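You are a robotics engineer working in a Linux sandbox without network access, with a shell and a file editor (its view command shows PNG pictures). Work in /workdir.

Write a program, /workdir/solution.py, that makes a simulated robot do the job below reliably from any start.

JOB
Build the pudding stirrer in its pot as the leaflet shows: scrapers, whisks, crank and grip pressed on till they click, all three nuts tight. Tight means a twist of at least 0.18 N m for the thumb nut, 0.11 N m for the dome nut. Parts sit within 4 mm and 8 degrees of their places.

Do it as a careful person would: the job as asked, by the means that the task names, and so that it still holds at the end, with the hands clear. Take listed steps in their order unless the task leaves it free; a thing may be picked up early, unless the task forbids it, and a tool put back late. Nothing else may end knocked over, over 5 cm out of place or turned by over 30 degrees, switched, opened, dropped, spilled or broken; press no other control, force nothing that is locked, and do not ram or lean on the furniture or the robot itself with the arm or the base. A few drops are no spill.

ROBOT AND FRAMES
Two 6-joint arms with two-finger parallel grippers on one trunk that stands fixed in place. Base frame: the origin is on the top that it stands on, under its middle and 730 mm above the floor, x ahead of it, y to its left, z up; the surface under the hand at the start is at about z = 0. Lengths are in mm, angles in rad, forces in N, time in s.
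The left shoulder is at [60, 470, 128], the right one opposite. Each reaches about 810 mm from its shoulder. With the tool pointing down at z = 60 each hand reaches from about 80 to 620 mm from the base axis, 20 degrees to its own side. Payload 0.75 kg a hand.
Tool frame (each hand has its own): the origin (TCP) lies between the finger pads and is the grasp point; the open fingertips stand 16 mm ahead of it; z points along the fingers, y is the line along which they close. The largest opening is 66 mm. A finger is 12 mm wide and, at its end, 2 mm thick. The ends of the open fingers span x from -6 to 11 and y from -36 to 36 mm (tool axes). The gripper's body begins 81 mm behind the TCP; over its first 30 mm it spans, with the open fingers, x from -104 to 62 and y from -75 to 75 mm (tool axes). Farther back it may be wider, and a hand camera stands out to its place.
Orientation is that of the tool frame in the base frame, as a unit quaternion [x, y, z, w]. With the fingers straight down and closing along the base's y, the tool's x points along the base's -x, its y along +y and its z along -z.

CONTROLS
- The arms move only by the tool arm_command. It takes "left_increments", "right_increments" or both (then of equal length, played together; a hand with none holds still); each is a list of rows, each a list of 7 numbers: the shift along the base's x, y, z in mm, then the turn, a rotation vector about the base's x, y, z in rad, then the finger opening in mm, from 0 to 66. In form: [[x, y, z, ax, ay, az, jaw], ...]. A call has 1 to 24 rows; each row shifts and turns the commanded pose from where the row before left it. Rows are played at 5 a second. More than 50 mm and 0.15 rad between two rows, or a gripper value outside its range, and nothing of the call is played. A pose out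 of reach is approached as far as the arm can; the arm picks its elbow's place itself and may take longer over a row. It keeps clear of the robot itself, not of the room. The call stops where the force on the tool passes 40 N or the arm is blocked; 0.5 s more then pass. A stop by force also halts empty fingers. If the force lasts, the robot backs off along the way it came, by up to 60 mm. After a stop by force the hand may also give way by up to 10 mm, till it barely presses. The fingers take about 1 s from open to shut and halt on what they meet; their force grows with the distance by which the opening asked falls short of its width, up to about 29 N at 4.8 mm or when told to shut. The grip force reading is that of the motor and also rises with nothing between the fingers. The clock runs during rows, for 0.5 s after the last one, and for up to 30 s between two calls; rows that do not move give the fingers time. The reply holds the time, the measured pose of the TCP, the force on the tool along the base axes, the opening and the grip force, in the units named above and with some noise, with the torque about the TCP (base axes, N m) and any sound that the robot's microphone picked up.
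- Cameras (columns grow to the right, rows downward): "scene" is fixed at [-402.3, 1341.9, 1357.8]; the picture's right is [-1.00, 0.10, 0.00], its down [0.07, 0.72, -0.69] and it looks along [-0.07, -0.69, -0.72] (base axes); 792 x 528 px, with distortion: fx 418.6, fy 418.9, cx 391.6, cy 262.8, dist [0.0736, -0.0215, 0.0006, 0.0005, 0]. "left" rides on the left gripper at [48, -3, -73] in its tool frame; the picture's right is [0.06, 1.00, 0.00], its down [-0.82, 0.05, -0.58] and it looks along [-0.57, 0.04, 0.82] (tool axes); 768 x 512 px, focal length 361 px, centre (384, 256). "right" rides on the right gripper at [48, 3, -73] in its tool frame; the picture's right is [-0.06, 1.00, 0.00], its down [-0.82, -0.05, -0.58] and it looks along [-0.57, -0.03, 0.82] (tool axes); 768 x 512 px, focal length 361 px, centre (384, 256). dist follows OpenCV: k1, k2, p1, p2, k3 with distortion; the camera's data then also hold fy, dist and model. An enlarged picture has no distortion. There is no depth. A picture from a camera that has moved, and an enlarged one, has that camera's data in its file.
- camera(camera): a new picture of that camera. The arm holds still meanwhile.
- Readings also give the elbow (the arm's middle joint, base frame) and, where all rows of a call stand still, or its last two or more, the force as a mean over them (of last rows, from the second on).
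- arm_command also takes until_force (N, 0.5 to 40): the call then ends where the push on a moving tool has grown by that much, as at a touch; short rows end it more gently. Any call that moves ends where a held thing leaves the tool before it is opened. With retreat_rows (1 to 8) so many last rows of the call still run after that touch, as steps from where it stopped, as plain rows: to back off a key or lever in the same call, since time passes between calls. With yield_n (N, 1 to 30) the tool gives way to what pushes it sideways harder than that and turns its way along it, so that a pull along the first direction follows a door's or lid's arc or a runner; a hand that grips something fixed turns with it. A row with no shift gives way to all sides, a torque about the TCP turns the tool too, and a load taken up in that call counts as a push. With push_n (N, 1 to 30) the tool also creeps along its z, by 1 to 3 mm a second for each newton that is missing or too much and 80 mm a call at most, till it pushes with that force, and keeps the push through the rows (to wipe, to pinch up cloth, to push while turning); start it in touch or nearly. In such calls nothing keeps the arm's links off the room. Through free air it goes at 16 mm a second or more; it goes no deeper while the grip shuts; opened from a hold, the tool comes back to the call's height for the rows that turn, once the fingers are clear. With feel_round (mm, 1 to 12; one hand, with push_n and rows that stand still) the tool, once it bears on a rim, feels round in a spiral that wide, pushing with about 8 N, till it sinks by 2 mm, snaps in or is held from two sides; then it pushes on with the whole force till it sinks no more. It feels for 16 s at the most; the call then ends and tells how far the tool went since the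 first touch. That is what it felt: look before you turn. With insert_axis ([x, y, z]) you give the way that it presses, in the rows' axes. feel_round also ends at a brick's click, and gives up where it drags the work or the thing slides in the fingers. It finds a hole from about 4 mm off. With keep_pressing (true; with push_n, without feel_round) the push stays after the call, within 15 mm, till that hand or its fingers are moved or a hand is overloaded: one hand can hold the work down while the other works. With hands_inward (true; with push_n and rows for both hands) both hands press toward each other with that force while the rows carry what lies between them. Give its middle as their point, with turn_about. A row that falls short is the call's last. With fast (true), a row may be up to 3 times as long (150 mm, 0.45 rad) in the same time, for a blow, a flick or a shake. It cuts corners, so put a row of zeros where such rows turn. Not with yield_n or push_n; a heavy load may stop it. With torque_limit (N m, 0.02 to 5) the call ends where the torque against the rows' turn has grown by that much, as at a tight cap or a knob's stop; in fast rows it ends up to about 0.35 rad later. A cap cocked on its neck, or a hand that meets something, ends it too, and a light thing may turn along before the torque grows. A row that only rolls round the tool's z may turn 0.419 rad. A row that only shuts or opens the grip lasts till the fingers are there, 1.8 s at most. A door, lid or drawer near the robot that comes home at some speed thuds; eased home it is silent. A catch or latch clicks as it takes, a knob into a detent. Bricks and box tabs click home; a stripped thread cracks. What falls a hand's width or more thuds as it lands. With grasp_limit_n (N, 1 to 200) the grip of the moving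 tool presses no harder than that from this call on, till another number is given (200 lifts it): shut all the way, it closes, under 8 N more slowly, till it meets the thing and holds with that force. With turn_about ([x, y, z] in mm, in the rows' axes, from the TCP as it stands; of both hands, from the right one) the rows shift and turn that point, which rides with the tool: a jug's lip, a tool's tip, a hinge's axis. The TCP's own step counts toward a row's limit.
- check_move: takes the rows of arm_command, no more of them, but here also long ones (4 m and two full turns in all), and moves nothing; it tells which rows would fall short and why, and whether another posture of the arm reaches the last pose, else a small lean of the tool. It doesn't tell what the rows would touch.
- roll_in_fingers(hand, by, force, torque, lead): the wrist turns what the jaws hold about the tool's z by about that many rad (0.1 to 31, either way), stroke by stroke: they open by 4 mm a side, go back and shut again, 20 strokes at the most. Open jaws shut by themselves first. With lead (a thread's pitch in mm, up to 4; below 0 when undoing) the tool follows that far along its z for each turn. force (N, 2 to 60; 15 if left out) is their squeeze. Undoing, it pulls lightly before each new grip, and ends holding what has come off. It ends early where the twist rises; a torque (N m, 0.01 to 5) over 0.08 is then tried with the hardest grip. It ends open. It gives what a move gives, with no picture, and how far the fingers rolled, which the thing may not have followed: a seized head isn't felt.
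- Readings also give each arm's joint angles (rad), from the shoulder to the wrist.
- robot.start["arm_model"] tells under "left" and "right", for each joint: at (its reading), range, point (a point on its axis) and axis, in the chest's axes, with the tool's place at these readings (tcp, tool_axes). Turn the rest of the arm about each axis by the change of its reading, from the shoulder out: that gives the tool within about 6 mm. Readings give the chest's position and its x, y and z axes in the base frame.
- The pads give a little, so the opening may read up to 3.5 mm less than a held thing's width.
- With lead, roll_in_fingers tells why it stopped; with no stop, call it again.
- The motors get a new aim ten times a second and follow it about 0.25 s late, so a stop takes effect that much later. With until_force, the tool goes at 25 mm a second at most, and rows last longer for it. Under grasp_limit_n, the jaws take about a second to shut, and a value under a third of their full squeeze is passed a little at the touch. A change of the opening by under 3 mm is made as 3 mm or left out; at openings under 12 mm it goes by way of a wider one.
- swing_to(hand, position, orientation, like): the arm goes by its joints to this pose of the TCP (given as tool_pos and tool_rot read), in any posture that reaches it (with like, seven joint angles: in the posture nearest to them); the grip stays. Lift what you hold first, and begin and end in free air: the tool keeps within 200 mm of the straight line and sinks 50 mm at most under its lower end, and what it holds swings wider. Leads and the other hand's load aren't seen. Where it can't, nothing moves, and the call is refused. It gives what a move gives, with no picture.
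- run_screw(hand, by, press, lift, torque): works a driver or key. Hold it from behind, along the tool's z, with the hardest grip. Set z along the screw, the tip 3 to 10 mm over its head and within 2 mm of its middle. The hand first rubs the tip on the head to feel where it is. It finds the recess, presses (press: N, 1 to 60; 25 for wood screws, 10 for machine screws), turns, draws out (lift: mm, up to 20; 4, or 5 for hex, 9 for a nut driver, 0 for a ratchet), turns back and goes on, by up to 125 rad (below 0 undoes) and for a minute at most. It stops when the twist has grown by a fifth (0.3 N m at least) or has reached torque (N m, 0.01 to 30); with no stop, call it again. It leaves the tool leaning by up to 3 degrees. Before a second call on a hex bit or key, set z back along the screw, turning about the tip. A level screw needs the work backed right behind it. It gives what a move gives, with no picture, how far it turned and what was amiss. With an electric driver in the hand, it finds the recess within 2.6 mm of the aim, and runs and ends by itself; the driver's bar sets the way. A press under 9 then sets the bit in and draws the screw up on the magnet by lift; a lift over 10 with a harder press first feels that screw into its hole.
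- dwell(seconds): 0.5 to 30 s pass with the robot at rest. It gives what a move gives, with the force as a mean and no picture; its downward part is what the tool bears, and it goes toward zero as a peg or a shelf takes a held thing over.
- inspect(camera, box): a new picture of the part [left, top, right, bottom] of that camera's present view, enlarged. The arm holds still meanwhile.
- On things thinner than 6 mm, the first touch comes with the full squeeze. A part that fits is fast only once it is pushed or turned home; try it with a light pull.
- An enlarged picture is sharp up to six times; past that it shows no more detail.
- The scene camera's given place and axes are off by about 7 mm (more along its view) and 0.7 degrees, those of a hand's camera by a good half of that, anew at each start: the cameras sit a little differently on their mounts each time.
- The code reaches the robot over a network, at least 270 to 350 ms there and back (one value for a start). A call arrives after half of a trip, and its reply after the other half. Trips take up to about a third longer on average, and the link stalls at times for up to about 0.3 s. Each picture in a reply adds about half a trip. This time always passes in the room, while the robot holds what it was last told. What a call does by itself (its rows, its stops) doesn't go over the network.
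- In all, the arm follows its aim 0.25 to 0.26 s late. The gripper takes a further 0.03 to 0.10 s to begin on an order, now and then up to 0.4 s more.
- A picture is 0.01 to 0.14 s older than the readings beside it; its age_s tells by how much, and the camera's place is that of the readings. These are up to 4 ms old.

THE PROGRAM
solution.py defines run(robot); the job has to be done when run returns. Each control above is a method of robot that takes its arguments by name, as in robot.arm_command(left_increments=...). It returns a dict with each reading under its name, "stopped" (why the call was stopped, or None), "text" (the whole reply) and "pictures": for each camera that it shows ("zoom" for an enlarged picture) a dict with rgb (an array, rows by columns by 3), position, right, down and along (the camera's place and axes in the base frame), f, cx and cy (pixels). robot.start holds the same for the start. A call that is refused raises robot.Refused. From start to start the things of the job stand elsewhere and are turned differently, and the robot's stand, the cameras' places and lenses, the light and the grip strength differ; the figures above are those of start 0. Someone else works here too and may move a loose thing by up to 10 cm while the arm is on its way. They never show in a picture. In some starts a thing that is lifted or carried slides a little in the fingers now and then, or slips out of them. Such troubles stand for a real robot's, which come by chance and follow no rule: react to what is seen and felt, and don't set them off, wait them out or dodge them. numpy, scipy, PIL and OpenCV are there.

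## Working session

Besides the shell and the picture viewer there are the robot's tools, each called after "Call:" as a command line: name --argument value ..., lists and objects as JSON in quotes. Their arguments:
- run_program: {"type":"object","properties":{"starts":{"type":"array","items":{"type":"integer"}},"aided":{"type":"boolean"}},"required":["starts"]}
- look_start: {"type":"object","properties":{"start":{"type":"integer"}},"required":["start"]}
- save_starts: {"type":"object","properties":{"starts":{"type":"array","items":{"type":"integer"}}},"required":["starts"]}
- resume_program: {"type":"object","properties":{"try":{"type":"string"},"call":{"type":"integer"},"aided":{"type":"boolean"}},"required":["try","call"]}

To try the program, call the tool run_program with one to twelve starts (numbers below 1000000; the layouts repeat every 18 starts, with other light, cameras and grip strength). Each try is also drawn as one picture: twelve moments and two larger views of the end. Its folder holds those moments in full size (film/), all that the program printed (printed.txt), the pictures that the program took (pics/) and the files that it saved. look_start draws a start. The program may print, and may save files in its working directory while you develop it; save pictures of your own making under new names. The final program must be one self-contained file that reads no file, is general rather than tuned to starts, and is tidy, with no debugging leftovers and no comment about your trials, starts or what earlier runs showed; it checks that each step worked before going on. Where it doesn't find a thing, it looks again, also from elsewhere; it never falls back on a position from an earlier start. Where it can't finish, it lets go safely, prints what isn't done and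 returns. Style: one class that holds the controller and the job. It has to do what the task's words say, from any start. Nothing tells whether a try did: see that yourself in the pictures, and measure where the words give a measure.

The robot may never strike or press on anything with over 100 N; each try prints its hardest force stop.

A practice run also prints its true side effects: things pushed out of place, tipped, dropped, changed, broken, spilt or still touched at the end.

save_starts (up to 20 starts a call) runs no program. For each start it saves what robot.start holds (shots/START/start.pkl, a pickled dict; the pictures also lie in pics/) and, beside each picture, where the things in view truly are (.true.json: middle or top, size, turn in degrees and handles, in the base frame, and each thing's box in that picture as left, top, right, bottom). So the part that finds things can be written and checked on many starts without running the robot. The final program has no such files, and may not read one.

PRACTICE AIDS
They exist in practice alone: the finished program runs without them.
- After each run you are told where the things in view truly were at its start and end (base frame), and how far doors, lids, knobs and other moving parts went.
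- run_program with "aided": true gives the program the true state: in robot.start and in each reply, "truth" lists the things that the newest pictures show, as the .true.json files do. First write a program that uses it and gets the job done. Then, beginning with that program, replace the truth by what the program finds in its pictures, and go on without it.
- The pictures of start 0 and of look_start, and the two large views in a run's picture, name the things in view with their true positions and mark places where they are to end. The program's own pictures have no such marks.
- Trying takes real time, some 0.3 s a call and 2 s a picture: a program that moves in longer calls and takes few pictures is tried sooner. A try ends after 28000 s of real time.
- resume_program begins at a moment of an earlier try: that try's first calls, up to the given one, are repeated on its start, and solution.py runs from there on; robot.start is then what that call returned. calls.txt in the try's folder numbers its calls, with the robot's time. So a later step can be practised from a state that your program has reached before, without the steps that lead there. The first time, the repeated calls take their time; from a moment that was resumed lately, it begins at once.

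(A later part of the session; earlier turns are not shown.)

```bash
cd /workdir && cat src/00_geometry.py src/10_calibration.py src/20_shapes.py
```

```text
"""Builds the pudding stirrer in its pot with two soft arms and their hand cameras.

The arms are first calibrated against the printed leaflet. Parts are then found and
measured by fitting their outlines to pictures, stood upright where they lie otherwise,
and fitted in the leaflet's order. Every step is checked before the next one begins.
Lengths are in mm, angles in rad; a pose is a 4 x 4 matrix in the base frame.
"""
import re
from dataclasses import dataclass
from functools import lru_cache
from itertools import combinations, product
from types import SimpleNamespace

import cv2
import numpy as np
from scipy import ndimage
from scipy.optimize import least_squares
from scipy.spatial.transform import Rotation

# ---------------------------------------------------------------- poses

X, Y, Z = np.eye(3)


def pose(position=(0, 0, 0), rotation=None):
    matrix = np.eye(4)
    matrix[:3, 3] = position
    if rotation is not None:
        matrix[:3, :3] = rotation
    return matrix


def shift(x=0.0, y=0.0, z=0.0):
    return pose((x, y, z))


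def turn(vector):
    """The pose that turns about the origin by a rotation vector."""
    return pose(rotation=cv2.Rodrigues(np.asarray(vector, float))[0])


def nudge(step):
    """The pose for three shifts followed by three turns."""
    return pose(step[:3], cv2.Rodrigues(np.asarray(step[3:], float))[0])


def inverse(matrix):
    rotation = matrix[:3, :3].T
    return pose(-rotation @ matrix[:3, 3], rotation)


def apply(matrix, points):
    return np.asarray(points, float) @ matrix[:3, :3].T + matrix[:3, 3]


def rotation_between(first, second):
    """The rotation vector, in base axes, that leads from one pose to the other."""
    return Rotation.from_matrix(second[:3, :3] @ first[:3, :3].T).as_rotvec()


def norm(vectors):
    return np.linalg.norm(vectors, axis=-1)


def unit(vectors):
    vectors = np.asarray(vectors, float)
    return vectors / np.maximum(norm(vectors), 1e-9)[..., None]


def wrap(angle, period=2 * np.pi):
    return (angle + period / 2) % period - period / 2


def heading(vector):
    return np.arctan2(vector[1], vector[0])


def angle_between(first, second):
    return np.arccos(np.clip(unit(first) @ unit(second), -1, 1))


def swing(first, second):
    """The least turn that takes one direction into another."""
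    return turn(unit(np.cross(first, second)) * angle_between(first, second))


def about(point, motion):
    """A turn about a point instead of the origin."""
    return pose(point) @ motion @ pose(-np.asarray(point))


def level(angle):
    """The level unit vector with this heading."""
    return np.array([np.cos(angle), np.sin(angle), 0.0])


def tool_pose(position, yaw, lean=0.0):
    """A tool that points down, its camera looking toward yaw; lean lifts the fingers that way."""
    return pose(position) @ turn(yaw * Z) @ turn((np.pi - lean) * Y)


# ---------------------------------------------------------------- arms

HANDS = ("left", "right")
OTHER = {"left": "right", "right": "left"}
ELBOW_SET, UPPER_ARM, FOREARM, HAND_LENGTH = 59.55, 300.0, 300.0, 199.8
JOINT_LOW = np.array([-2.9, -1.7, 0.45, -2.8, 0.25, -2.93])
JOINT_HIGH = np.array([2.9, 1.14, 2.75, 2.8, 2.1, 2.93])
FRICTION_BAND = np.array([2.5, 12.0, 6.0, 2.5, 3.0, 2.5]) / 1000
WRIST_FRICTION = 0.09
JOINT_STIFFNESS = np.array([250, 480, 420, 100, 100, 20]) * 1000.0
PITCH_JOINTS = np.array([0, 1, 1, 0, 1, 0])
STROKE = np.array([8, 14, 18, -14, -24, 14]) / 1000
JOINT_STEP = np.array([0.08, 0.07, 0.09, 0.14, 0.14, 0.14])
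SHOULDER = np.eye(6)[1]
OPEN, FREE_AIR = 66.0, 22.0
PICTURE, FOCAL = np.array([768, 512]), 361.4


def chain(side, joints):
    """The tool's pose from the shoulder, and each joint's point and axis."""
    links = ((0, 0, 0), (0, 0, 0), (ELBOW_SET, 0, UPPER_ARM), (0, 0, FOREARM), (0, 0, 0), (0, 0, 0))
    axes = (-side * Z, Y, Y, -side * Z, Y, -side * Z)
    frame, lines = np.eye(4), []
    for link, axis, angle in zip(links, axes, joints):
        frame = frame @ nudge((*link, *axis * angle))
        lines.append((frame[:3, 3], frame[:3, :3] @ axis))
    return frame @ shift(z=HAND_LENGTH), np.array(lines)


def jacobian(side, joints, point=None):
    """How a point that rides on the tool shifts, and how the tool turns, with each joint."""
    tool, lines = chain(side, joints)
    point = tool[:3, 3] if point is None else apply(tool, point)
    return np.vstack([np.cross(lines[:, 1], point - lines[:, 0]).T, lines[:, 1].T])


def solve_chain(side, tool):
    """The elbow-up joint angles for a tool pose from the shoulder; None beyond reach."""
    wrist = tool[:3, 3] - HAND_LENGTH * tool[:3, 2]
    reach, upper, bend = norm(wrist), np.hypot(ELBOW_SET, UPPER_ARM), np.arctan2(ELBOW_SET, UPPER_ARM)
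    cosine = (reach ** 2 - upper ** 2 - FOREARM ** 2) / (2 * upper * FOREARM)
    if abs(cosine) > 1:
        return None
    elbow = np.arccos(cosine)
    shoulder = (np.arctan2(norm(wrist[:2]), wrist[2]) - bend
                - np.arctan2(FOREARM * np.sin(elbow), upper + FOREARM * cosine))
    waist = heading(wrist)
    rest = (turn(waist * Z) @ turn((shoulder + elbow + bend) * Y))[:3, :3].T @ tool[:3, :3]
    return np.array([-side * waist, shoulder, elbow + bend, -side * heading(rest[:, 2]),
                     np.arccos(np.clip(rest[2, 2], -1, 1)), -side * np.arctan2(rest[2, 1], -rest[2, 0])])


def true_tool(arm, joints):
    """Where the tool really is when the motors read these angles."""
    return arm.base @ chain(arm.side, joints + arm.offset)[0]


def read_tool(arm, joints):
    """Where the robot takes the tool to be when the motors read these angles."""
    return arm.shoulder @ chain(arm.side, joints)[0]


def joints_for(arm, tool):
    """The motor angles that really put the tool at a pose; None outside the joints' ranges."""
    joints = solve_chain(arm.side, inverse(arm.base) @ tool)
    if joints is None:
        return None
    both = np.array([joints, joints - arm.offset])
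    return both[1] if (both > JOINT_LOW).all() and (both < JOINT_HIGH).all() else None


def easy(joints):
    """Whether there is a posture, and it is neither at full stretch nor bent or wound up at the wrist."""
    return joints is not None and joints[2] > 0.6 and joints[4] < 2.05 and abs(joints[5]) < 2.2


def strain(joints):
    """How awkward a posture is: it grows near full stretch and near the joints' limits."""
    near = np.minimum(joints - JOINT_LOW, JOINT_HIGH - joints)
    return (np.maximum(1 - near / (0.5, 0.3, 0.55, 0.6, 0.15, 0.7), 0) ** 2).sum() * 3 + 0.05 * abs(joints[5])


# ---------------------------------------------------------------- pictures

def lens(view):
    return np.array([[view.f, 0, view.centre[0]], [0, view.f, view.centre[1]], [0, 0, 1]])


def project(view, points):
    """Pixels of base-frame points."""
    local = apply(inverse(view.pose), points)
    return view.f * local[..., :2] / np.maximum(local[..., 2:], 1.0) + view.centre


def rays(view, pixels):
    """Base-frame directions through pixels."""
    flat = (np.asarray(pixels, float) - view.centre) / view.f
    return unit(np.concatenate([flat, np.ones_like(flat[..., :1])], -1) @ view.pose[:3, :3].T)


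def onto_level(view, pixels, height):
    """Where the rays through pixels meet a level plane."""
    along, origin = rays(view, pixels), view.pose[:3, 3]
    return origin + along * ((height - origin[2]) / np.minimum(along[..., 2], -1e-3))[..., None]


def plane_to_pixels(view, plane):
    """The homography from a plane's x and y to a picture."""
    return lens(view) @ (inverse(view.pose) @ plane)[:3, [0, 1, 3]]


# ---------------------------------------------------------------- calibration on the leaflet

def print_features(view, plane=None):
    """Features of a picture, taken from a square-on view of the plane where one is given."""
    grey = cv2.cvtColor(view.rgb, cv2.COLOR_RGB2GRAY)
    to_pixels = np.eye(3)
    if plane is not None:
        to_pixels = plane_to_pixels(view, plane) @ np.array([[0.7, 0, -280], [0, 0.7, -210], [0, 0, 1]])
        grey = cv2.warpPerspective(grey, to_pixels, (800, 600), flags=cv2.INTER_CUBIC | cv2.WARP_INVERSE_MAP)
    grey = cv2.convertScaleAbs(grey, alpha=200 / max(np.percentile(grey, 95), 20))
    keys, descriptors = cv2.SIFT_create(1000, contrastThreshold=0.02,
                                        enable_precise_upscale=True).detectAndCompute(grey, None)
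    spots = np.array([key.pt for key in keys]).reshape(-1, 2)
    pixels = np.c_[spots, np.ones(len(spots))] @ to_pixels.T
    return SimpleNamespace(spots=spots, pixels=pixels[:, :2] / pixels[:, 2:], descriptors=descriptors)


def match_print(first, second, most=60):
    """Pixel pairs that show the same spots of one flat print in two pictures."""
    none = np.zeros((0, 2)), np.zeros((0, 2))
    if min(len(first.spots), len(second.spots)) < 30:
        return none
    matches = cv2.BFMatcher().knnMatch(first.descriptors, second.descriptors, k=2)
    a, b = np.array([(best.queryIdx, best.trainIdx) for best, second_best in matches
                     if best.distance < 0.7 * second_best.distance], int).reshape(-1, 2).T
    moved = norm(first.pixels[a] - second.pixels[b]) > 3
    a, b = a[moved], b[moved]
    agree = cv2.findHomography(first.spots[a], second.spots[b], cv2.RANSAC, 1.2)[1] if len(a) >= 25 else None
    if agree is None or agree.sum() < 25:
        return none
    kept = np.random.default_rng(0).permutation(np.flatnonzero(agree))[:most]
    return first.pixels[a[kept]], second.pixels[b[kept]]


def locate_print(first, second):
    """The plane of the print that two pictures share, its z pointing away from them; or None."""
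    a, b = match_print(print_features(first), print_features(second), 400)
    if len(a) < 40:
        return None
    cameras = [lens(view) @ inverse(view.pose)[:3] for view in (first, second)]
    points = cv2.triangulatePoints(*cameras, a.T, b.T)
    points = (points[:3] / points[3]).T
    middle = np.percentile(points, [5, 95], axis=0).mean(0)
    normal = np.linalg.svd(points - points.mean(0), full_matrices=False)[2][2]
    normal *= np.sign(normal @ (middle - first.pose[:3, 3]))
    across = unit(np.cross(normal, Z))
    return pose(middle, np.c_[across, np.cross(normal, across), normal])


def told_joints(arm, camera, near):
    """The motor angles at which the robot tells this pose for an arm's camera, given angles near them."""
    camera = pose(camera[:3, 3] - arm.bias[:3]) @ turn(-arm.bias[3:]) @ pose(rotation=camera[:3, :3])
    joints = solve_chain(arm.side, inverse(arm.shoulder) @ camera @ inverse(arm.given_mount))
    return near if joints is None else near + wrap(joints - near)


def fit_mount(arm, views):
    """The poses told for a camera are off by a little in base axes: tells that bias and the mount that they imply."""
    scale, noise = np.array([3, 3, 3, 0.002, 0.002, 0.002] * 2), np.repeat([0.2, 0.0007], 3)

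    def misfit(guess):
        bias, change = (guess * scale).reshape(2, 6)
        cameras = [(read_tool(arm, view.read) @ arm.given_mount @ nudge(change), view.told) for view in views]
        gaps = [np.r_[(told - camera)[:3, 3], rotation_between(camera, told)] - bias for camera, told in cameras]
        return np.r_[(gaps / noise).ravel(), guess]

    bias, change = (least_squares(misfit, np.zeros(12), loss="soft_l1", f_scale=1.5).x * scale).reshape(2, 6)
    return bias, arm.given_mount @ nudge(change)


ARM_PRIOR = np.r_[np.radians([2, 1, 1, 4, 2, 2.5]), [3] * 3, np.radians([0.4] * 3), [2] * 3, np.radians([0.15] * 3)]


def adjusted(arm, errors):
    """An arm with errors of its joints, its camera's mount and its base put in."""
    return SimpleNamespace(side=arm.side, offset=errors[:6], mount=arm.given_mount @ nudge(errors[6:12]),
                           base=arm.shoulder @ nudge(errors[12:]))


def fit_arms(arms, views, pairs, plane):
    """The arms' errors that make all pictures agree on the print, and what misfit is left."""
    index = np.concatenate([np.tile([i, j], (len(a), 1)) for (i, j), (a, _) in pairs.items()])
    first, second = (np.concatenate([pair[k] for pair in pairs.values()]) for k in (0, 1))
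    first = np.c_[first, np.ones(len(first))]
    scale = np.r_[ARM_PRIOR, ARM_PRIOR, 100, 0.3, 0.3]
    postures = [told_joints(arms[view.hand], view.told, view.read) for view in views]

    def misfit(guess):
        errors = guess * scale
        models = {hand: adjusted(arms[hand], part) for hand, part in zip(HANDS, errors[:-3].reshape(2, -1))}
        sheet = plane @ nudge((0, 0, *errors[-3:], 0))
        maps = np.array([lens(view) @ (inverse(true_tool(models[view.hand], joints) @ models[view.hand].mount)
                                       @ sheet)[:3, [0, 1, 3]] for view, joints in zip(views, postures)])
        on_sheet = np.einsum("nij,nj->ni", np.linalg.inv(maps)[index[:, 0]], first)
        seen = np.einsum("nij,nj->ni", maps[index[:, 1]], on_sheet)
        return seen[:, :2] / seen[:, 2:] - second

    guess, weight = np.zeros(len(scale)), np.full(len(first), 0.1)
    for tolerance in (8.0, 2.0, 0.8, 0.6):
        guess = least_squares(lambda g: np.r_[(misfit(g) * weight[:, None]).ravel(), g], guess,
                              method="lm", x_scale=1.0, xtol=1e-3, ftol=1e-3).x
        left = norm(misfit(guess))
        weight = 0.7 / np.sqrt(1 + (left / tolerance) ** 2)
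    return dict(zip(HANDS, (guess * scale)[:-3].reshape(2, -1))), np.median(left)


# ---------------------------------------------------------------- shapes

def circle(radius, height, at=(0, 0), count=None):
    angles = np.linspace(0, 2 * np.pi, count or int(np.clip(4 * radius, 16, 96)), endpoint=False)
    return np.c_[at[0] + radius * np.cos(angles), at[1] + radius * np.sin(angles), np.full(len(angles), height)]


def oblong(length, width, height, corner=0.0, at=(0, 0)):
    """The outline of a level rectangle, with rounded corners where a radius is given."""
    arc = np.linspace(0, np.pi / 2, 5) if corner else [0.0]
    return np.array([np.array([at[0] + x * (length / 2 - corner), at[1] + y * (width / 2 - corner), height])
                     + corner * level(angle + quarter * np.pi / 2)
                     for quarter, (x, y) in enumerate(((1, 1), (-1, 1), (-1, -1), (1, -1))) for angle in arc])


def solid(*rings, drawn=True):
    """A convex solid from level outlines, lowest first: its planes, and its edges with their two faces."""
    rings = np.array(rings, float)
    following = np.roll(rings, -1, 1)
    sides = unit(np.cross((following - rings)[:-1] + (following - rings)[1:], rings[1:] - rings[:-1]))
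    faces = np.concatenate([np.broadcast_to(-Z, sides[:1].shape), sides, np.broadcast_to(Z, sides[:1].shape)])
    edges = np.concatenate([np.stack([rings, following, faces[:-1], faces[1:]], 2),
                            np.stack([rings[:-1], rings[1:], np.roll(sides, 1, 1), sides], 2)]).reshape(-1, 4, 3)
    normals = np.vstack([-Z, Z, sides.reshape(-1, 3)])
    planes = np.c_[normals, (normals @ rings.reshape(-1, 3).T).max(1)]
    return SimpleNamespace(planes=[planes], edges=edges if drawn else edges[:0], corners=rings.reshape(-1, 3))


def lathe(*profile, at=(0, 0), drawn=True):
    """A round solid from pairs of radius and height."""
    count = len(circle(max(radius for radius, _ in profile), 0))
    return solid(*[circle(radius, height, at, count) for radius, height in profile], drawn=drawn)


def block(length, width, low, high, corner=0.0, at=(0, 0), bevel=0.0, drawn=True):
    """A box; with a bevel, its upper and lower edges are rounded."""
    steps = [(bevel * (1 - np.sin(angle)), bevel * (1 - np.cos(angle))) for angle in np.linspace(0, np.pi / 2, 5)]
    steps = steps if bevel else [(0, 0)]
    levels = [(inset, low + rise) for inset, rise in steps] + [(inset, high - rise) for inset, rise in steps[::-1]]
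    return solid(*[oblong(length - 2 * inset, width - 2 * inset, height, corner and max(corner - inset, 0.05), at)
                   for inset, height in levels], drawn=drawn)


def mark(outline, normal):
    """A closed line on a face, such as the mouth of a hole."""
    outline = np.array(outline, float)
    normals = np.broadcast_to(normal, outline.shape)
    return SimpleNamespace(planes=[], corners=outline,
                           edges=np.stack([outline, np.roll(outline, -1, 0), normals, normals], 1))


def shape(*pieces, spacing=1.5):
    """Solids and marks joined into one body, with points spread along all edges."""
    edges = np.concatenate([piece.edges for piece in pieces])
    lengths = norm(edges[:, 1] - edges[:, 0])
    counts = np.maximum(np.round(lengths / spacing), 1).astype(int)
    owner = np.repeat(np.arange(len(edges)), counts)
    share = (np.arange(len(owner)) - (np.cumsum(counts) - counts)[owner] + 0.5) / counts[owner]
    start, end, normals = edges[owner, 0], edges[owner, 1], edges[owner, 2:]
    bend = (normals[:, 0] * normals[:, 1]).sum(1)
    planes = [planes for piece in pieces for planes in piece.planes]
    corners = np.vstack([piece.corners for piece in pieces])
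    middle, points = (corners.min(0) + corners.max(0)) / 2, start + share[:, None] * (end - start)
    hull = points[np.unique(np.round(points / (2 * spacing)), axis=0, return_index=True)[1]]
    return SimpleNamespace(points=points, tangents=unit(end - start), normals=normals, hull=hull,
                           low=corners.min(0), high=corners.max(0),
                           lengths=(lengths / counts)[owner], sharp=(bend < 0.89) | (bend > 1 - 1e-9),
                           planes=np.vstack(planes), firsts=np.cumsum([0] + [len(each) for each in planes[:-1]]),
                           corners=corners, middle=middle, radius=norm(corners - middle).max(),
                           edges=edges, owner=owner, share=share)


def moved(body, place):
    """A body as a piece of a larger shape, in which it lies at this place."""
    rotation = place[:3, :3].T
    normals = body.planes[:, :3] @ rotation
    planes = np.c_[normals, body.planes[:, 3] + normals @ place[:3, 3]]
    return SimpleNamespace(planes=np.split(planes, body.firsts[1:]), corners=apply(place, body.corners),
                           edges=np.concatenate([apply(place, body.edges[:, :2]), body.edges[:, 2:] @ rotation], 1))


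def depth_inside(body, points):
    """How deep points, given in the body's own frame, lie inside it; below 0 they are outside."""
    beyond = points @ body.planes[:, :3].T - body.planes[:, 3]
    return -np.maximum.reduceat(beyond, body.firsts, 1).min(1)


def hidden_by(body, points, eye):
    """Which points the body hides from an eye; all in the body's own frame."""
    normals = body.planes[:, :3].astype(np.float32).T
    beyond = points.astype(np.float32) @ normals - (body.planes[:, 3] - 0.05).astype(np.float32)
    slope = (eye - points).astype(np.float32) @ normals
    crossing = -beyond / np.where(np.abs(slope) < 1e-6, np.float32(1e-6), slope)
    enters = np.maximum.reduceat(np.where(slope <= -1e-6, crossing, 0), body.firsts, 1)
    leaves = np.minimum.reduceat(np.where(slope > -1e-6, crossing, 1), body.firsts, 1)
    return (np.maximum(enters, 0) < np.minimum(leaves, 1)).any(1)


def clearance(body, place, others, enough=30.0):
    """About how far a placed body keeps from other placed bodies; below 0 they overlap."""
    least = enough
    for other, there in others:
        for first, second, into in ((body, other, inverse(there) @ place), (other, body, inverse(place) @ there)):
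            points = apply(into, first.hull)
            points = points[((points > second.low - least - 1) & (points < second.high + least + 1)).all(1)]
            if len(points):
                least = min(least, -depth_inside(second, points).max())
    return least
```

```bash
cd /workdir && cat src/30_fitting.py src/35_finding.py
```

```text
# ---------------------------------------------------------------- fitting shapes to pictures

# How far a pose may be off: three shifts, then three turns.
LOOSE, STANDING = (20, 20, 20, 0.5, 0.5, 0.5), (10, 10, 1.5, 0.015, 0.015, 0.2)
UNMOVED, THREADED = (1, 1, 1, 0.02, 0.02, 0.02), (2, 2, 1, 0.005, 0.005, 0.001)
HELD, STILL = (2.5, 1.2, 1.5, 0.02, 0.12, 0.06), (0.1, 0.1, 0.1, 0.002, 0.002, 0.002)
RESTING = (10, 10, 4, 0.2, 0.2, 0.2)
LIKELY, SURE = 0.38, 0.55


def prepared(view):
    """The picture as smoothed log brightness, and the edge strength that stands out from its grain."""
    if not hasattr(view, "tones"):
        view.tones = cv2.GaussianBlur(np.log(view.rgb.astype(np.float32) + 20), (0, 0), 1.0)
        view.grain = max(3.0 * np.median(norm(np.diff(view.tones[::4], axis=1))), 0.02)
    return view.tones


def sample(image, pixels):
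    pixels = pixels.astype(np.float32)
    return cv2.remap(image, pixels[..., 0], pixels[..., 1], cv2.INTER_LINEAR, borderMode=cv2.BORDER_REPLICATE)


def seen_edges(body, place, view, others=(), most=350):
    """The edge points of a placed body that a picture shows, with their pixels and normals there."""
    eye = view.pose[:3, 3]
    own_eye = apply(inverse(place), eye)
    facing = np.einsum("nkj,nj->nk", body.normals, own_eye - body.points) > 0
    chosen = np.flatnonzero((facing[:, 0] != facing[:, 1]) | (facing[:, 0] & body.sharp))
    pixels = project(view, apply(place, body.points[chosen]))
    chosen = chosen[((pixels > 3) & (pixels < PICTURE - 4)).all(1)]
    chosen = chosen[::len(chosen) // most + 1]
    for other, there in ((body, place), *others, *view.fingers):
        back = inverse(there)
        chosen = chosen[~hidden_by(other, apply(back @ place, body.points[chosen]), apply(back, eye))]
    points = apply(place, body.points[chosen])
    pixels = project(view, points)
    along = project(view, points + 0.1 * body.tangents[chosen] @ place[:3, :3].T) - pixels
    scale = view.f / np.maximum(apply(inverse(view.pose), points)[:, 2], 1.0)
    return SimpleNamespace(points=points, pixels=pixels, normals=unit(along)[:, ::-1] * (1, -1), scale=scale,
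                           weights=body.lengths[chosen] * norm(along) / (0.1 * scale), chosen=chosen)


def edge_candidates(view, edges, span):
    """Offsets and strengths of the picture's edges across each edge point."""
    steps = np.arange(-span, span + 1.0)
    across = edges.pixels[:, None] + steps[:, None] * edges.normals[:, None]
    aside = edges.normals[:, None, ::-1] * (2.0, -2.0)
    profile = sum(sample(prepared(view), across + side * aside) for side in (-1, 0, 1)) / 3
    slope = norm(profile[:, 2:] - profile[:, :-2]) / 2
    before, here, after = slope[:, :-2], slope[:, 1:-1], slope[:, 2:]
    peak = (here > before) & (here >= after)
    offsets = steps[2:-2] + peak * 0.5 * (after - before) / np.maximum(2 * here - before - after, 1e-9)
    return offsets, peak * here ** 2 / (here ** 2 + view.grain ** 2)


def fit_shape(body, place, views, others=(), reach=3.0, play=LOOSE, axes=None):
    """Refine a pose on the pictures' edges; returns it with the share of edges that agree.

    play is how far the pose is expected to be off, along and about the given axes. Each
    picture may also slide a little, for what the calibration leaves over.
    """
    axes = np.eye(3) if axes is None else axes[:3, :3]
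    stiffness = np.r_[1 / np.array(play, float) ** 2, np.full(2 * len(views), 1 / 0.25 ** 2)]
    total, score = np.zeros(len(stiffness)), 0.0
    for width in [reach / 1.8 ** k for k in range(9) if reach / 1.8 ** k > 0.3] + [0.22, 0.18]:
        middle, blocks = apply(place, body.middle), []
        for k, view in enumerate(views):
            edges = seen_edges(body, place, view, others)
            if len(edges.points) < 5:
                continue
            sight = edges.points - view.pose[:3, 3]
            normal = unit(np.cross(sight, edges.normals[:, ::-1] * (1, -1) @ view.pose[:3, :2].T))
            normal *= np.sign((normal * (edges.normals @ view.pose[:3, :2].T)).sum(1))[:, None]
            per_mm = ((project(view, edges.points + 0.1 * normal) - edges.pixels) * edges.normals).sum(1) / 0.1
            spread = np.maximum(width, 0.9 / per_mm)
            offsets, strengths = edge_candidates(view, edges, int(np.median(per_mm * (2.5 * spread + 0.6))) + 3)
            rows = np.zeros((len(normal), len(total)))
            rows[:, :6] = np.c_[normal @ axes, np.cross(edges.points - middle, normal) @ axes]
            rows[:, 6 + 2 * k:8 + 2 * k] = edges.normals
            blocks.append((rows, offsets / per_mm[:, None], strengths, spread, edges.weights / edges.weights.sum()))
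        if not blocks:
            return place, 0.0
        total_before, step = np.r_[total[:6], np.zeros(len(total) - 6)], np.r_[np.zeros(6), total[6:]]
        for _ in range(4):
            system, pull, scores = np.diag(stiffness), -stiffness * total_before, []
            for rows, offsets, strengths, spread, weights in blocks:
                likely = strengths * np.exp(-0.5 * ((offsets - (rows @ step)[:, None]) / spread[:, None]) ** 2)
                best = likely.argmax(1)[:, None]
                likely, offset = (np.take_along_axis(values, best, 1)[:, 0] for values in (likely, offsets))
                weight = 40 * weights * likely / (likely + 0.25) / spread ** 2
                system, pull = system + rows.T @ (rows * weight[:, None]), pull + rows.T @ (weight * offset)
                scores.append(weights @ likely)
            step, score = np.linalg.solve(system, pull), np.sum(scores) / len(views)
        total = total_before + step
        place = pose(axes @ step[:3]) @ about(middle, turn(axes @ step[3:6])) @ place
    return place, score


# ---------------------------------------------------------------- finding shapes

CELL, LAYER, LAYERS = 2.5, 5.0, 28


def shown(view, points, screens, margin=25):
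    """Which points a picture shows from steeply above, past the fingers and other screening bodies."""
    eye, pixels = view.pose[:3, 3], project(view, points)
    seen = ((pixels > margin) & (pixels < PICTURE - margin)).all(1) & (unit(eye - points)[:, 2] > 0.72)
    for body, place in (*view.fingers, *screens):
        back = inverse(place)
        seen[seen] = ~hidden_by(body, apply(back, points[seen]), apply(back, eye))
    return seen


def crests(tones, grain, spread):
    """A picture's edges, blurred a little. Each is a complex number: its strength, and twice the angle of its normal."""
    edges = ((cv2.Sobel(tones, -1, 1, 0, scale=1 / 8) + 1j * cv2.Sobel(tones, -1, 0, 1, scale=1 / 8)) ** 2).sum(2)
    strength, angle = np.abs(edges), np.angle(edges) / 2
    here, across = np.dstack(np.indices(edges.shape)[::-1]), np.dstack([np.cos(angle), np.sin(angle)])
    edges *= (strength > sample(strength, here + across)) & (strength > sample(strength, here - across))
    return ndimage.gaussian_filter(2.2 * spread * edges / (strength + grain ** 2), spread)


def tints(view, pixels):
    """By how much some pixels are lighter than their surroundings, as logarithms of red, green and blue."""
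    step = round(4 * view.f / FOCAL)
    if not hasattr(view, "around"):
        coarse = np.ascontiguousarray(view.rgb[step // 2::step, step // 2::step])
        view.around = cv2.medianBlur(coarse, 21).astype(np.float32)
    here = np.maximum(np.exp(sample(prepared(view), pixels)) - 20, 0)
    return np.log((here + 4) / (sample(view.around, pixels / step - 0.5) + 4))


def laid_flat(view, screens):
    """A picture laid flat on the table round the spot under the camera: its weight there, its edges and its tints."""
    half, eye = 160, view.pose[:3, 3]
    plane = pose((*(eye[:2] - half * CELL), 0)) @ np.diag([CELL / 2, CELL / 2, 1, 1])
    pixels = project(view, apply(plane, np.mgrid[:4 * half, :4 * half, :1].T[0])).clip(-9, 999)
    coarse = apply(plane, np.mgrid[:half // 2, :half // 2, :1].T.reshape(-1, 3) * 8 + (3, 3, 12))
    seen = ndimage.binary_erosion(shown(view, coarse, screens, 3).reshape(half // 2, -1))
    weight = (seen * unit(eye - coarse)[:, 2].reshape(seen.shape) ** 4).repeat(4, 0).repeat(4, 1).astype(np.float32)
    edges = crests(sample(prepared(view), pixels), 1.5 * view.grain, 1.4)[::2, ::2]
    edges -= ndimage.gaussian_filter(edges * weight, 7) / (ndimage.gaussian_filter(weight, 7) + 0.001)
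    return np.dstack([np.ones_like(weight), edges.real, edges.imag, tints(view, pixels[::2, ::2])]) * weight[..., None]


def evidence(views, spots, screens):
    """The level edges and the tints that pictures agree on round some spots, in fiftieths, for each layer of height."""
    low = spots[:, :2].min(0) - 40
    size = np.ceil((spots[:, :2].max(0) + 40 - low) / CELL).astype(int)
    flats, layers = [laid_flat(view, screens) for view in views], []
    for layer in range(LAYERS):
        sums = np.zeros((size[1], size[0], 6), np.float32)
        for flat, eye in zip(flats, (view.pose[:3, 3] for view in views)):
            scale = eye[2] / (eye[2] - layer * LAYER)
            warp = np.c_[scale * np.eye(2), scale * (low - eye[:2]) / CELL + len(flat) / 2]
            sums += cv2.warpAffine(flat, warp, tuple(size), flags=cv2.INTER_LINEAR | cv2.WARP_INVERSE_MAP)
        layers.append(np.round(50 * sums[..., 1:] / (sums[..., :1] + 0.15)).clip(-127, 127).astype(np.int8))
    return SimpleNamespace(low=low, views=views, screens=screens, layers=layers)


def stencil(body, rest):
    """Evenly spread points on the edges that a resting body shows from above, and the headings of their normals."""
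    view = SimpleNamespace(pose=shift(z=1500) @ turn(np.pi * X), f=1500.0, centre=PICTURE / 2, fingers=[])
    edges = seen_edges(body, rest, view, most=2000)
    order = np.argsort(np.arctan2(*edges.points[:, :2].T))
    shares = np.cumsum(edges.weights[order])
    count = int(np.clip(shares[-1] / 4, 30, 90))
    chosen = order[np.searchsorted(shares, (np.arange(count) + 0.5) / count * shares[-1])]
    return edges.points[chosen], -np.arctan2(edges.normals[chosen, 1], edges.normals[chosen, 0])


@lru_cache(maxsize=None)
def core(kind):
    """Some points well inside a part."""
    body = BODIES[kind]
    points = np.random.default_rng(0).uniform(body.low, body.high, (3000, 3))
    return points[np.argsort(-np.minimum(depth_inside(body, points), 2.5), kind="stable")[:24]]


def rests(kind):
    """The ways in which a part can lie with its middle over the origin: pairs of a pose and the yaws to turn that by."""
    body, symmetry = BULKS[kind], KINDS[kind].symmetry if kind in KINDS else 2
    for tilt, floor in product(LOOKS[kind].tilts, LOOKS[kind].floors):
        period = 2 * np.pi if tilt % 180 else symmetry and 2 * np.pi / symmetry
        for roll in (0, np.pi / 2) if symmetry and tilt % 180 else (0,):
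            tilted = turn(np.radians(tilt) * X) @ turn(roll * Z)
            yield (shift(*-apply(tilted, body.middle)[:2], floor - apply(tilted, body.corners)[:, 2].min()) @ tilted,
                   np.linspace(0, period, int(period * body.radius / 5.5) + 1, endpoint=False))


def matches(field, kind):
    """The poses of a part that agree best with the evidence, best first."""
    body, tint = BODIES[kind], LOOKS[kind].tint
    pad, (rows, columns) = int(body.radius / CELL) + 2, field.layers[0].shape[:2]

    @lru_cache(maxsize=None)
    def votes(layer, sector):
        values = (0.4 * np.clip(field.layers[layer][..., 2:] @ tint, -25, 50) if sector is None
                  else field.layers[layer][..., :2] @ np.float32(level(np.pi * sector / 6)[:2]))
        return np.pad(np.round(values).clip(-127, 127).astype(np.int8), pad)

    def mean_vote(points, sectors):
        total = np.zeros((rows, columns), np.int16)
        for (x, y, z), sector in zip(np.round(points / (CELL, CELL, LAYER)).astype(int), sectors):
            total += votes(min(z, LAYERS - 1), sector)[pad + y:pad + y + rows, pad + x:pad + x + columns]
        return total / np.float32(len(points))

    best, which, places = np.zeros((rows, columns)), np.zeros((rows, columns), int), []
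    for rest, yaws in rests(kind):
        outline, normals = stencil(body, rest)
        for yaw in yaws:
            score = (mean_vote(apply(turn(yaw * Z), outline), np.round((normals + yaw) * 12 / np.pi).astype(int) % 12)
                     + mean_vote(apply(turn(yaw * Z) @ rest, core(kind)), [None] * len(core(kind))))
            which[score > best] = len(places)
            best = np.maximum(best, score)
            places.append(turn(yaw * Z) @ rest)
    peaks = np.argwhere((best == ndimage.maximum_filter(best, 11)) & (best > 0))
    return [shift(*field.low + CELL * np.array([column, row])) @ places[which[row, column]]
            for row, column in peaks[np.argsort(-best[tuple(peaks.T)])[:100]]]


def sweep(body, guesses, views, others=()):
    """The best few of many guesses at a pose, each shifted sideways to where the pictures' edges agree most."""
    middles = np.array([apply(guess, body.middle) for guess in guesses])
    spot, steps = middles.mean(0), np.array(list(product(np.arange(-14, 15, 2), np.arange(-14, 15, 2), [0])))
    maps, offsets, found, best = [], [], [], []
    for view in views:
        scale, centre = view.f / norm(spot - view.pose[:3, 3]), project(view, spot)
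        span, step = 1.5 * (body.radius + norm(middles - spot).max() + 15) * scale, max(scale / 2, 1.0)
        window = centre + np.mgrid[-span:span:step, -span:span:step].T
        edges = crests(sample(prepared(view), window), view.grain * step ** 0.5, max(1.2 * scale / step, 1.2))
        edges *= ((window >= 0) & (window < PICTURE)).all(2)
        maps.append((np.dstack([edges.real, edges.imag]), step))
        offsets.append(project(view, spot + steps) - centre - window[0, 0])
    for guess in guesses:
        scores = np.zeros(len(steps))
        for view, (picture, step), offset in zip(views, maps, offsets):
            edges = seen_edges(body, guess, view, others, most=int(np.clip(4 * body.radius, 120, 350)))
            if len(edges.points) > 4:
                angles = 2 * np.arctan2(*edges.normals.T[::-1])
                weights = np.c_[np.cos(angles), np.sin(angles)] * edges.weights[:, None] / edges.weights.sum()
                scores += np.tensordot(sample(picture, (edges.pixels + offset[:, None]) / step), weights)
        found.append((scores.max(), pose(steps[scores.argmax()]) @ guess))
    for _, guess in sorted(found, key=lambda item: -item[0]):
        if len(best) < 4 and all(np.abs(guess - other)[:3, :3].max() > 8 / max(body.radius, 23) for other in best):
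            best.append(guess)
    return best


def fit_standing(kind, body, place, views, others):
    """Fit an upright part, with all that rides on it; where that is in doubt, it may have been turned further."""
    fits = [fit_shape(body, place, views, others, 5.0, STANDING)]
    if views and fits[0][1] < SURE:
        far = np.pi if kind == "crank" else 0.4 * bool(KINDS[kind].symmetry)
        turns = [place @ turn(yaw * Z) for yaw in np.arange(-far, far + 0.01, 2.5 / body.radius)]
        fits += [fit_shape(body, guess, views, others, 2.0, STANDING) for guess in sweep(body, turns, views, others)]
    return max(fits, key=lambda fit: fit[1])


def askew(body, place, views, others, rises):
    """The likeliest poses of a body that has come to rest tilted, higher or lower than it is placed."""
    tips = [0 * Z] + [angle * level(yaw) for angle, step in ((0.3, 3), (0.6, 2), (0.9, 2)) for yaw in YAWS[::step]]
    return sweep(body, [shift(z=rise) @ about(apply(place, body.middle), turn(tip)) @ place
                        for tip, rise in product(tips, rises)], views, others)


def fit_aloft(body, place, views, others):
    """Fit a part that has been let go of on other parts."""
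    fits = [fit_shape(body, place, views, others, 5.0)]
    if views and fits[0][1] < SURE:
        fits += [fit_shape(body, guess, views, others, 2.5) for guess in askew(body, place, views, others, (0, 6, -6))]
    return max(fits, key=lambda fit: fit[1])


def colour_score(kind, place, views):
    """How well the pictures show a part's colour where it is placed, up to 1."""
    inside = apply(place, core(kind))
    return np.mean([np.clip(tints(view, project(view, inside)[None]) @ LOOKS[kind].tint, -0.5, 1) for view in views])


def overlaps(kind, place, others):
    """Whether a placed part would lie within one of some other placed bodies."""
    return any((depth_inside(body, apply(inverse(there) @ place, core(kind))) > -4).mean() > 0.2 for body, there in others)


def floor(supports, points):
    """The height of the table or board under each of some points."""
    points = points * (1, 1, 0) + 2 * Z
    return np.max([np.where(depth_inside(body, apply(inverse(place), points)) > 0, body.high[2], 0.0)
                   for body, place in supports], axis=0)


def afloat(kind, place, supports):
    """How far a placed part is over the table or the board."""
    points = apply(place, BULKS[kind].corners)
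    return (points[:, 2] - floor(supports, points)).min()


def fit_resting(kind, guess, views, supports, others):
    """Fit a loose part. Its match is that of its edges, as far as others leave them in sight; its score also
    counts its colour and how it is borne."""
    place, match = fit_shape(BODIES[kind], guess, views, others, 3.5, RESTING)
    if others:
        in_sight, whole = (sum(seen_edges(BODIES[kind], place, view, each).weights.sum() for view in views)
                           for each in (others, ()))
        match *= min(2 * in_sight / max(whole, 1), 1)
    unborne = abs(afloat(kind, place, supports)) - (12 if kind == "bridge" else 4)
    score = match + 0.4 * colour_score(kind, place, views) - np.clip(0.04 * unborne, 0, 0.2)
    return SimpleNamespace(kind=kind, place=place, match=match, score=score)


def fit_loose(kind, place, views, supports, others=()):
    """Fit a part that may lie otherwise than guessed; of a whisk, just one of the dark ends may have been matched."""
    def best(guesses):
        return max((fit_resting(kind, guess, views, supports, others) for guess in guesses), key=lambda find: find.score)

    spot = apply(place, BODIES[kind].middle)
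    if len(LOOKS[kind].tilts) == 1:
        return best([place] + [place @ turn(np.pi / 2 * Z)] * (kind == "paddle"))
    lying = [shift(*spot[:2]) @ turn(yaw * Z) @ rest for rest, yaws in rests(kind) for yaw in yaws]
    find = best([place, about(spot, turn(np.pi * Z)) @ place, *sweep(BODIES[kind], lying, views)])
    if kind == "whisk" and find.match < SURE and abs(find.place[2, 2]) < 0.5:
        return best([find.place, find.place @ shift(z=45), find.place @ shift(z=-45),
                     *(about(apply(find.place, end * Z), turn(np.pi * Z)) @ find.place for end in (10, 55))])
    return find


def slot_score(place, views):
    """A scraper's ends look alike but for the slot: whether the pictures show that where it is placed."""
    points = apply(place, np.outer((-11, -10, 10, 11, -4, -2, 2, 4), X))
    reds = [sample(prepared(view), project(view, points)[None])[0, :, 0] for view in views
            if unit(place[:3, 3] - view.pose[:3, 3]) @ place[:3, 2] > 0.25]
    return np.clip(np.mean([red[:4] - red[4:] for red in reds]) - 0.09, -0.08, 0.1) if reds else 0.0


def fit_closely(kind, place, views, supports, others):
    """Fit a loose part to enlarged pictures; it may also lie end for end, or askew on something."""
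    finds, tilts = [fit_loose(kind, place, views, supports, others)], LOOKS[kind].tilts
    flips = [np.radians(tilt) for tilt in tilts if tilt % 180 == 0 and len(tilts) > 1]
    for flip, tip in product(flips, (0 * Z, 0.4 * Z, -0.4 * Z, 0.25 * X, -0.25 * X)):
        guess = finds[0].place @ about(BODIES[kind].middle, turn(flip * Y) @ turn(tip))
        finds.append(fit_resting(kind, guess, views, supports, others))
    find = max(finds, key=lambda find: find.score)
    if flips and find.match < SURE and colour_score(kind, find.place, views) > 0.15:
        finds += [fit_resting(kind, guess, views, supports, others)
                  for guess in askew(BODIES[kind], find.place, views, others, (0, 4))]
    find = max(finds, key=lambda find: find.score + 0.01 * find.place[:3, 2] @ place[:3, 2]
               + (slot_score(find.place, views) if kind == "scraper" else 0))
    return find.place, min(find.match, 0.3 + 2 * colour_score(kind, find.place, views)) if flips else find.match


def candidates(field, kinds, supports, others=()):
    """Where parts of some kinds may lie, apart from each other and from some placed bodies; best first."""
    finds, kept = [], []
    for kind in kinds:
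        places = [place for place in matches(field, kind) if not overlaps(kind, place, others)]
        for place in places[:9 if len(LOOKS[kind].tilts) > 1 else 4]:
            middle = apply(place, BODIES[kind].middle)
            views = sorted((view for view in field.views if shown(view, middle[None], field.screens)[0]),
                           key=lambda view: norm(view.pose[:3, 3] - middle))[:8 if kind in BOARDS else 4]
            finds += [fit_loose(kind, place, views, supports)] if views else []
    for find in sorted(finds, key=lambda find: -find.score):
        if not overlaps(find.kind, find.place, [*others, *((BULKS[each.kind], each.place) for each in kept)]):
            kept.append(find)
    return kept


def levelling(feet):
    """The motion that brings some points of a nearly level plane to z = 0."""
    slope_x, slope_y, height = np.linalg.lstsq(np.c_[feet[:, :2], np.ones(len(feet))], feet[:, 2], rcond=None)[0]
    return swing((-slope_x, -slope_y, 1), Z) @ shift(z=-height)


def facing(place, direction):
    """Of the two poses of a part that looks the same after half a turn, the one whose x is nearer to a direction."""
    return place if place[:3, 0] @ direction > 0 else place @ turn(np.pi * Z)
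```

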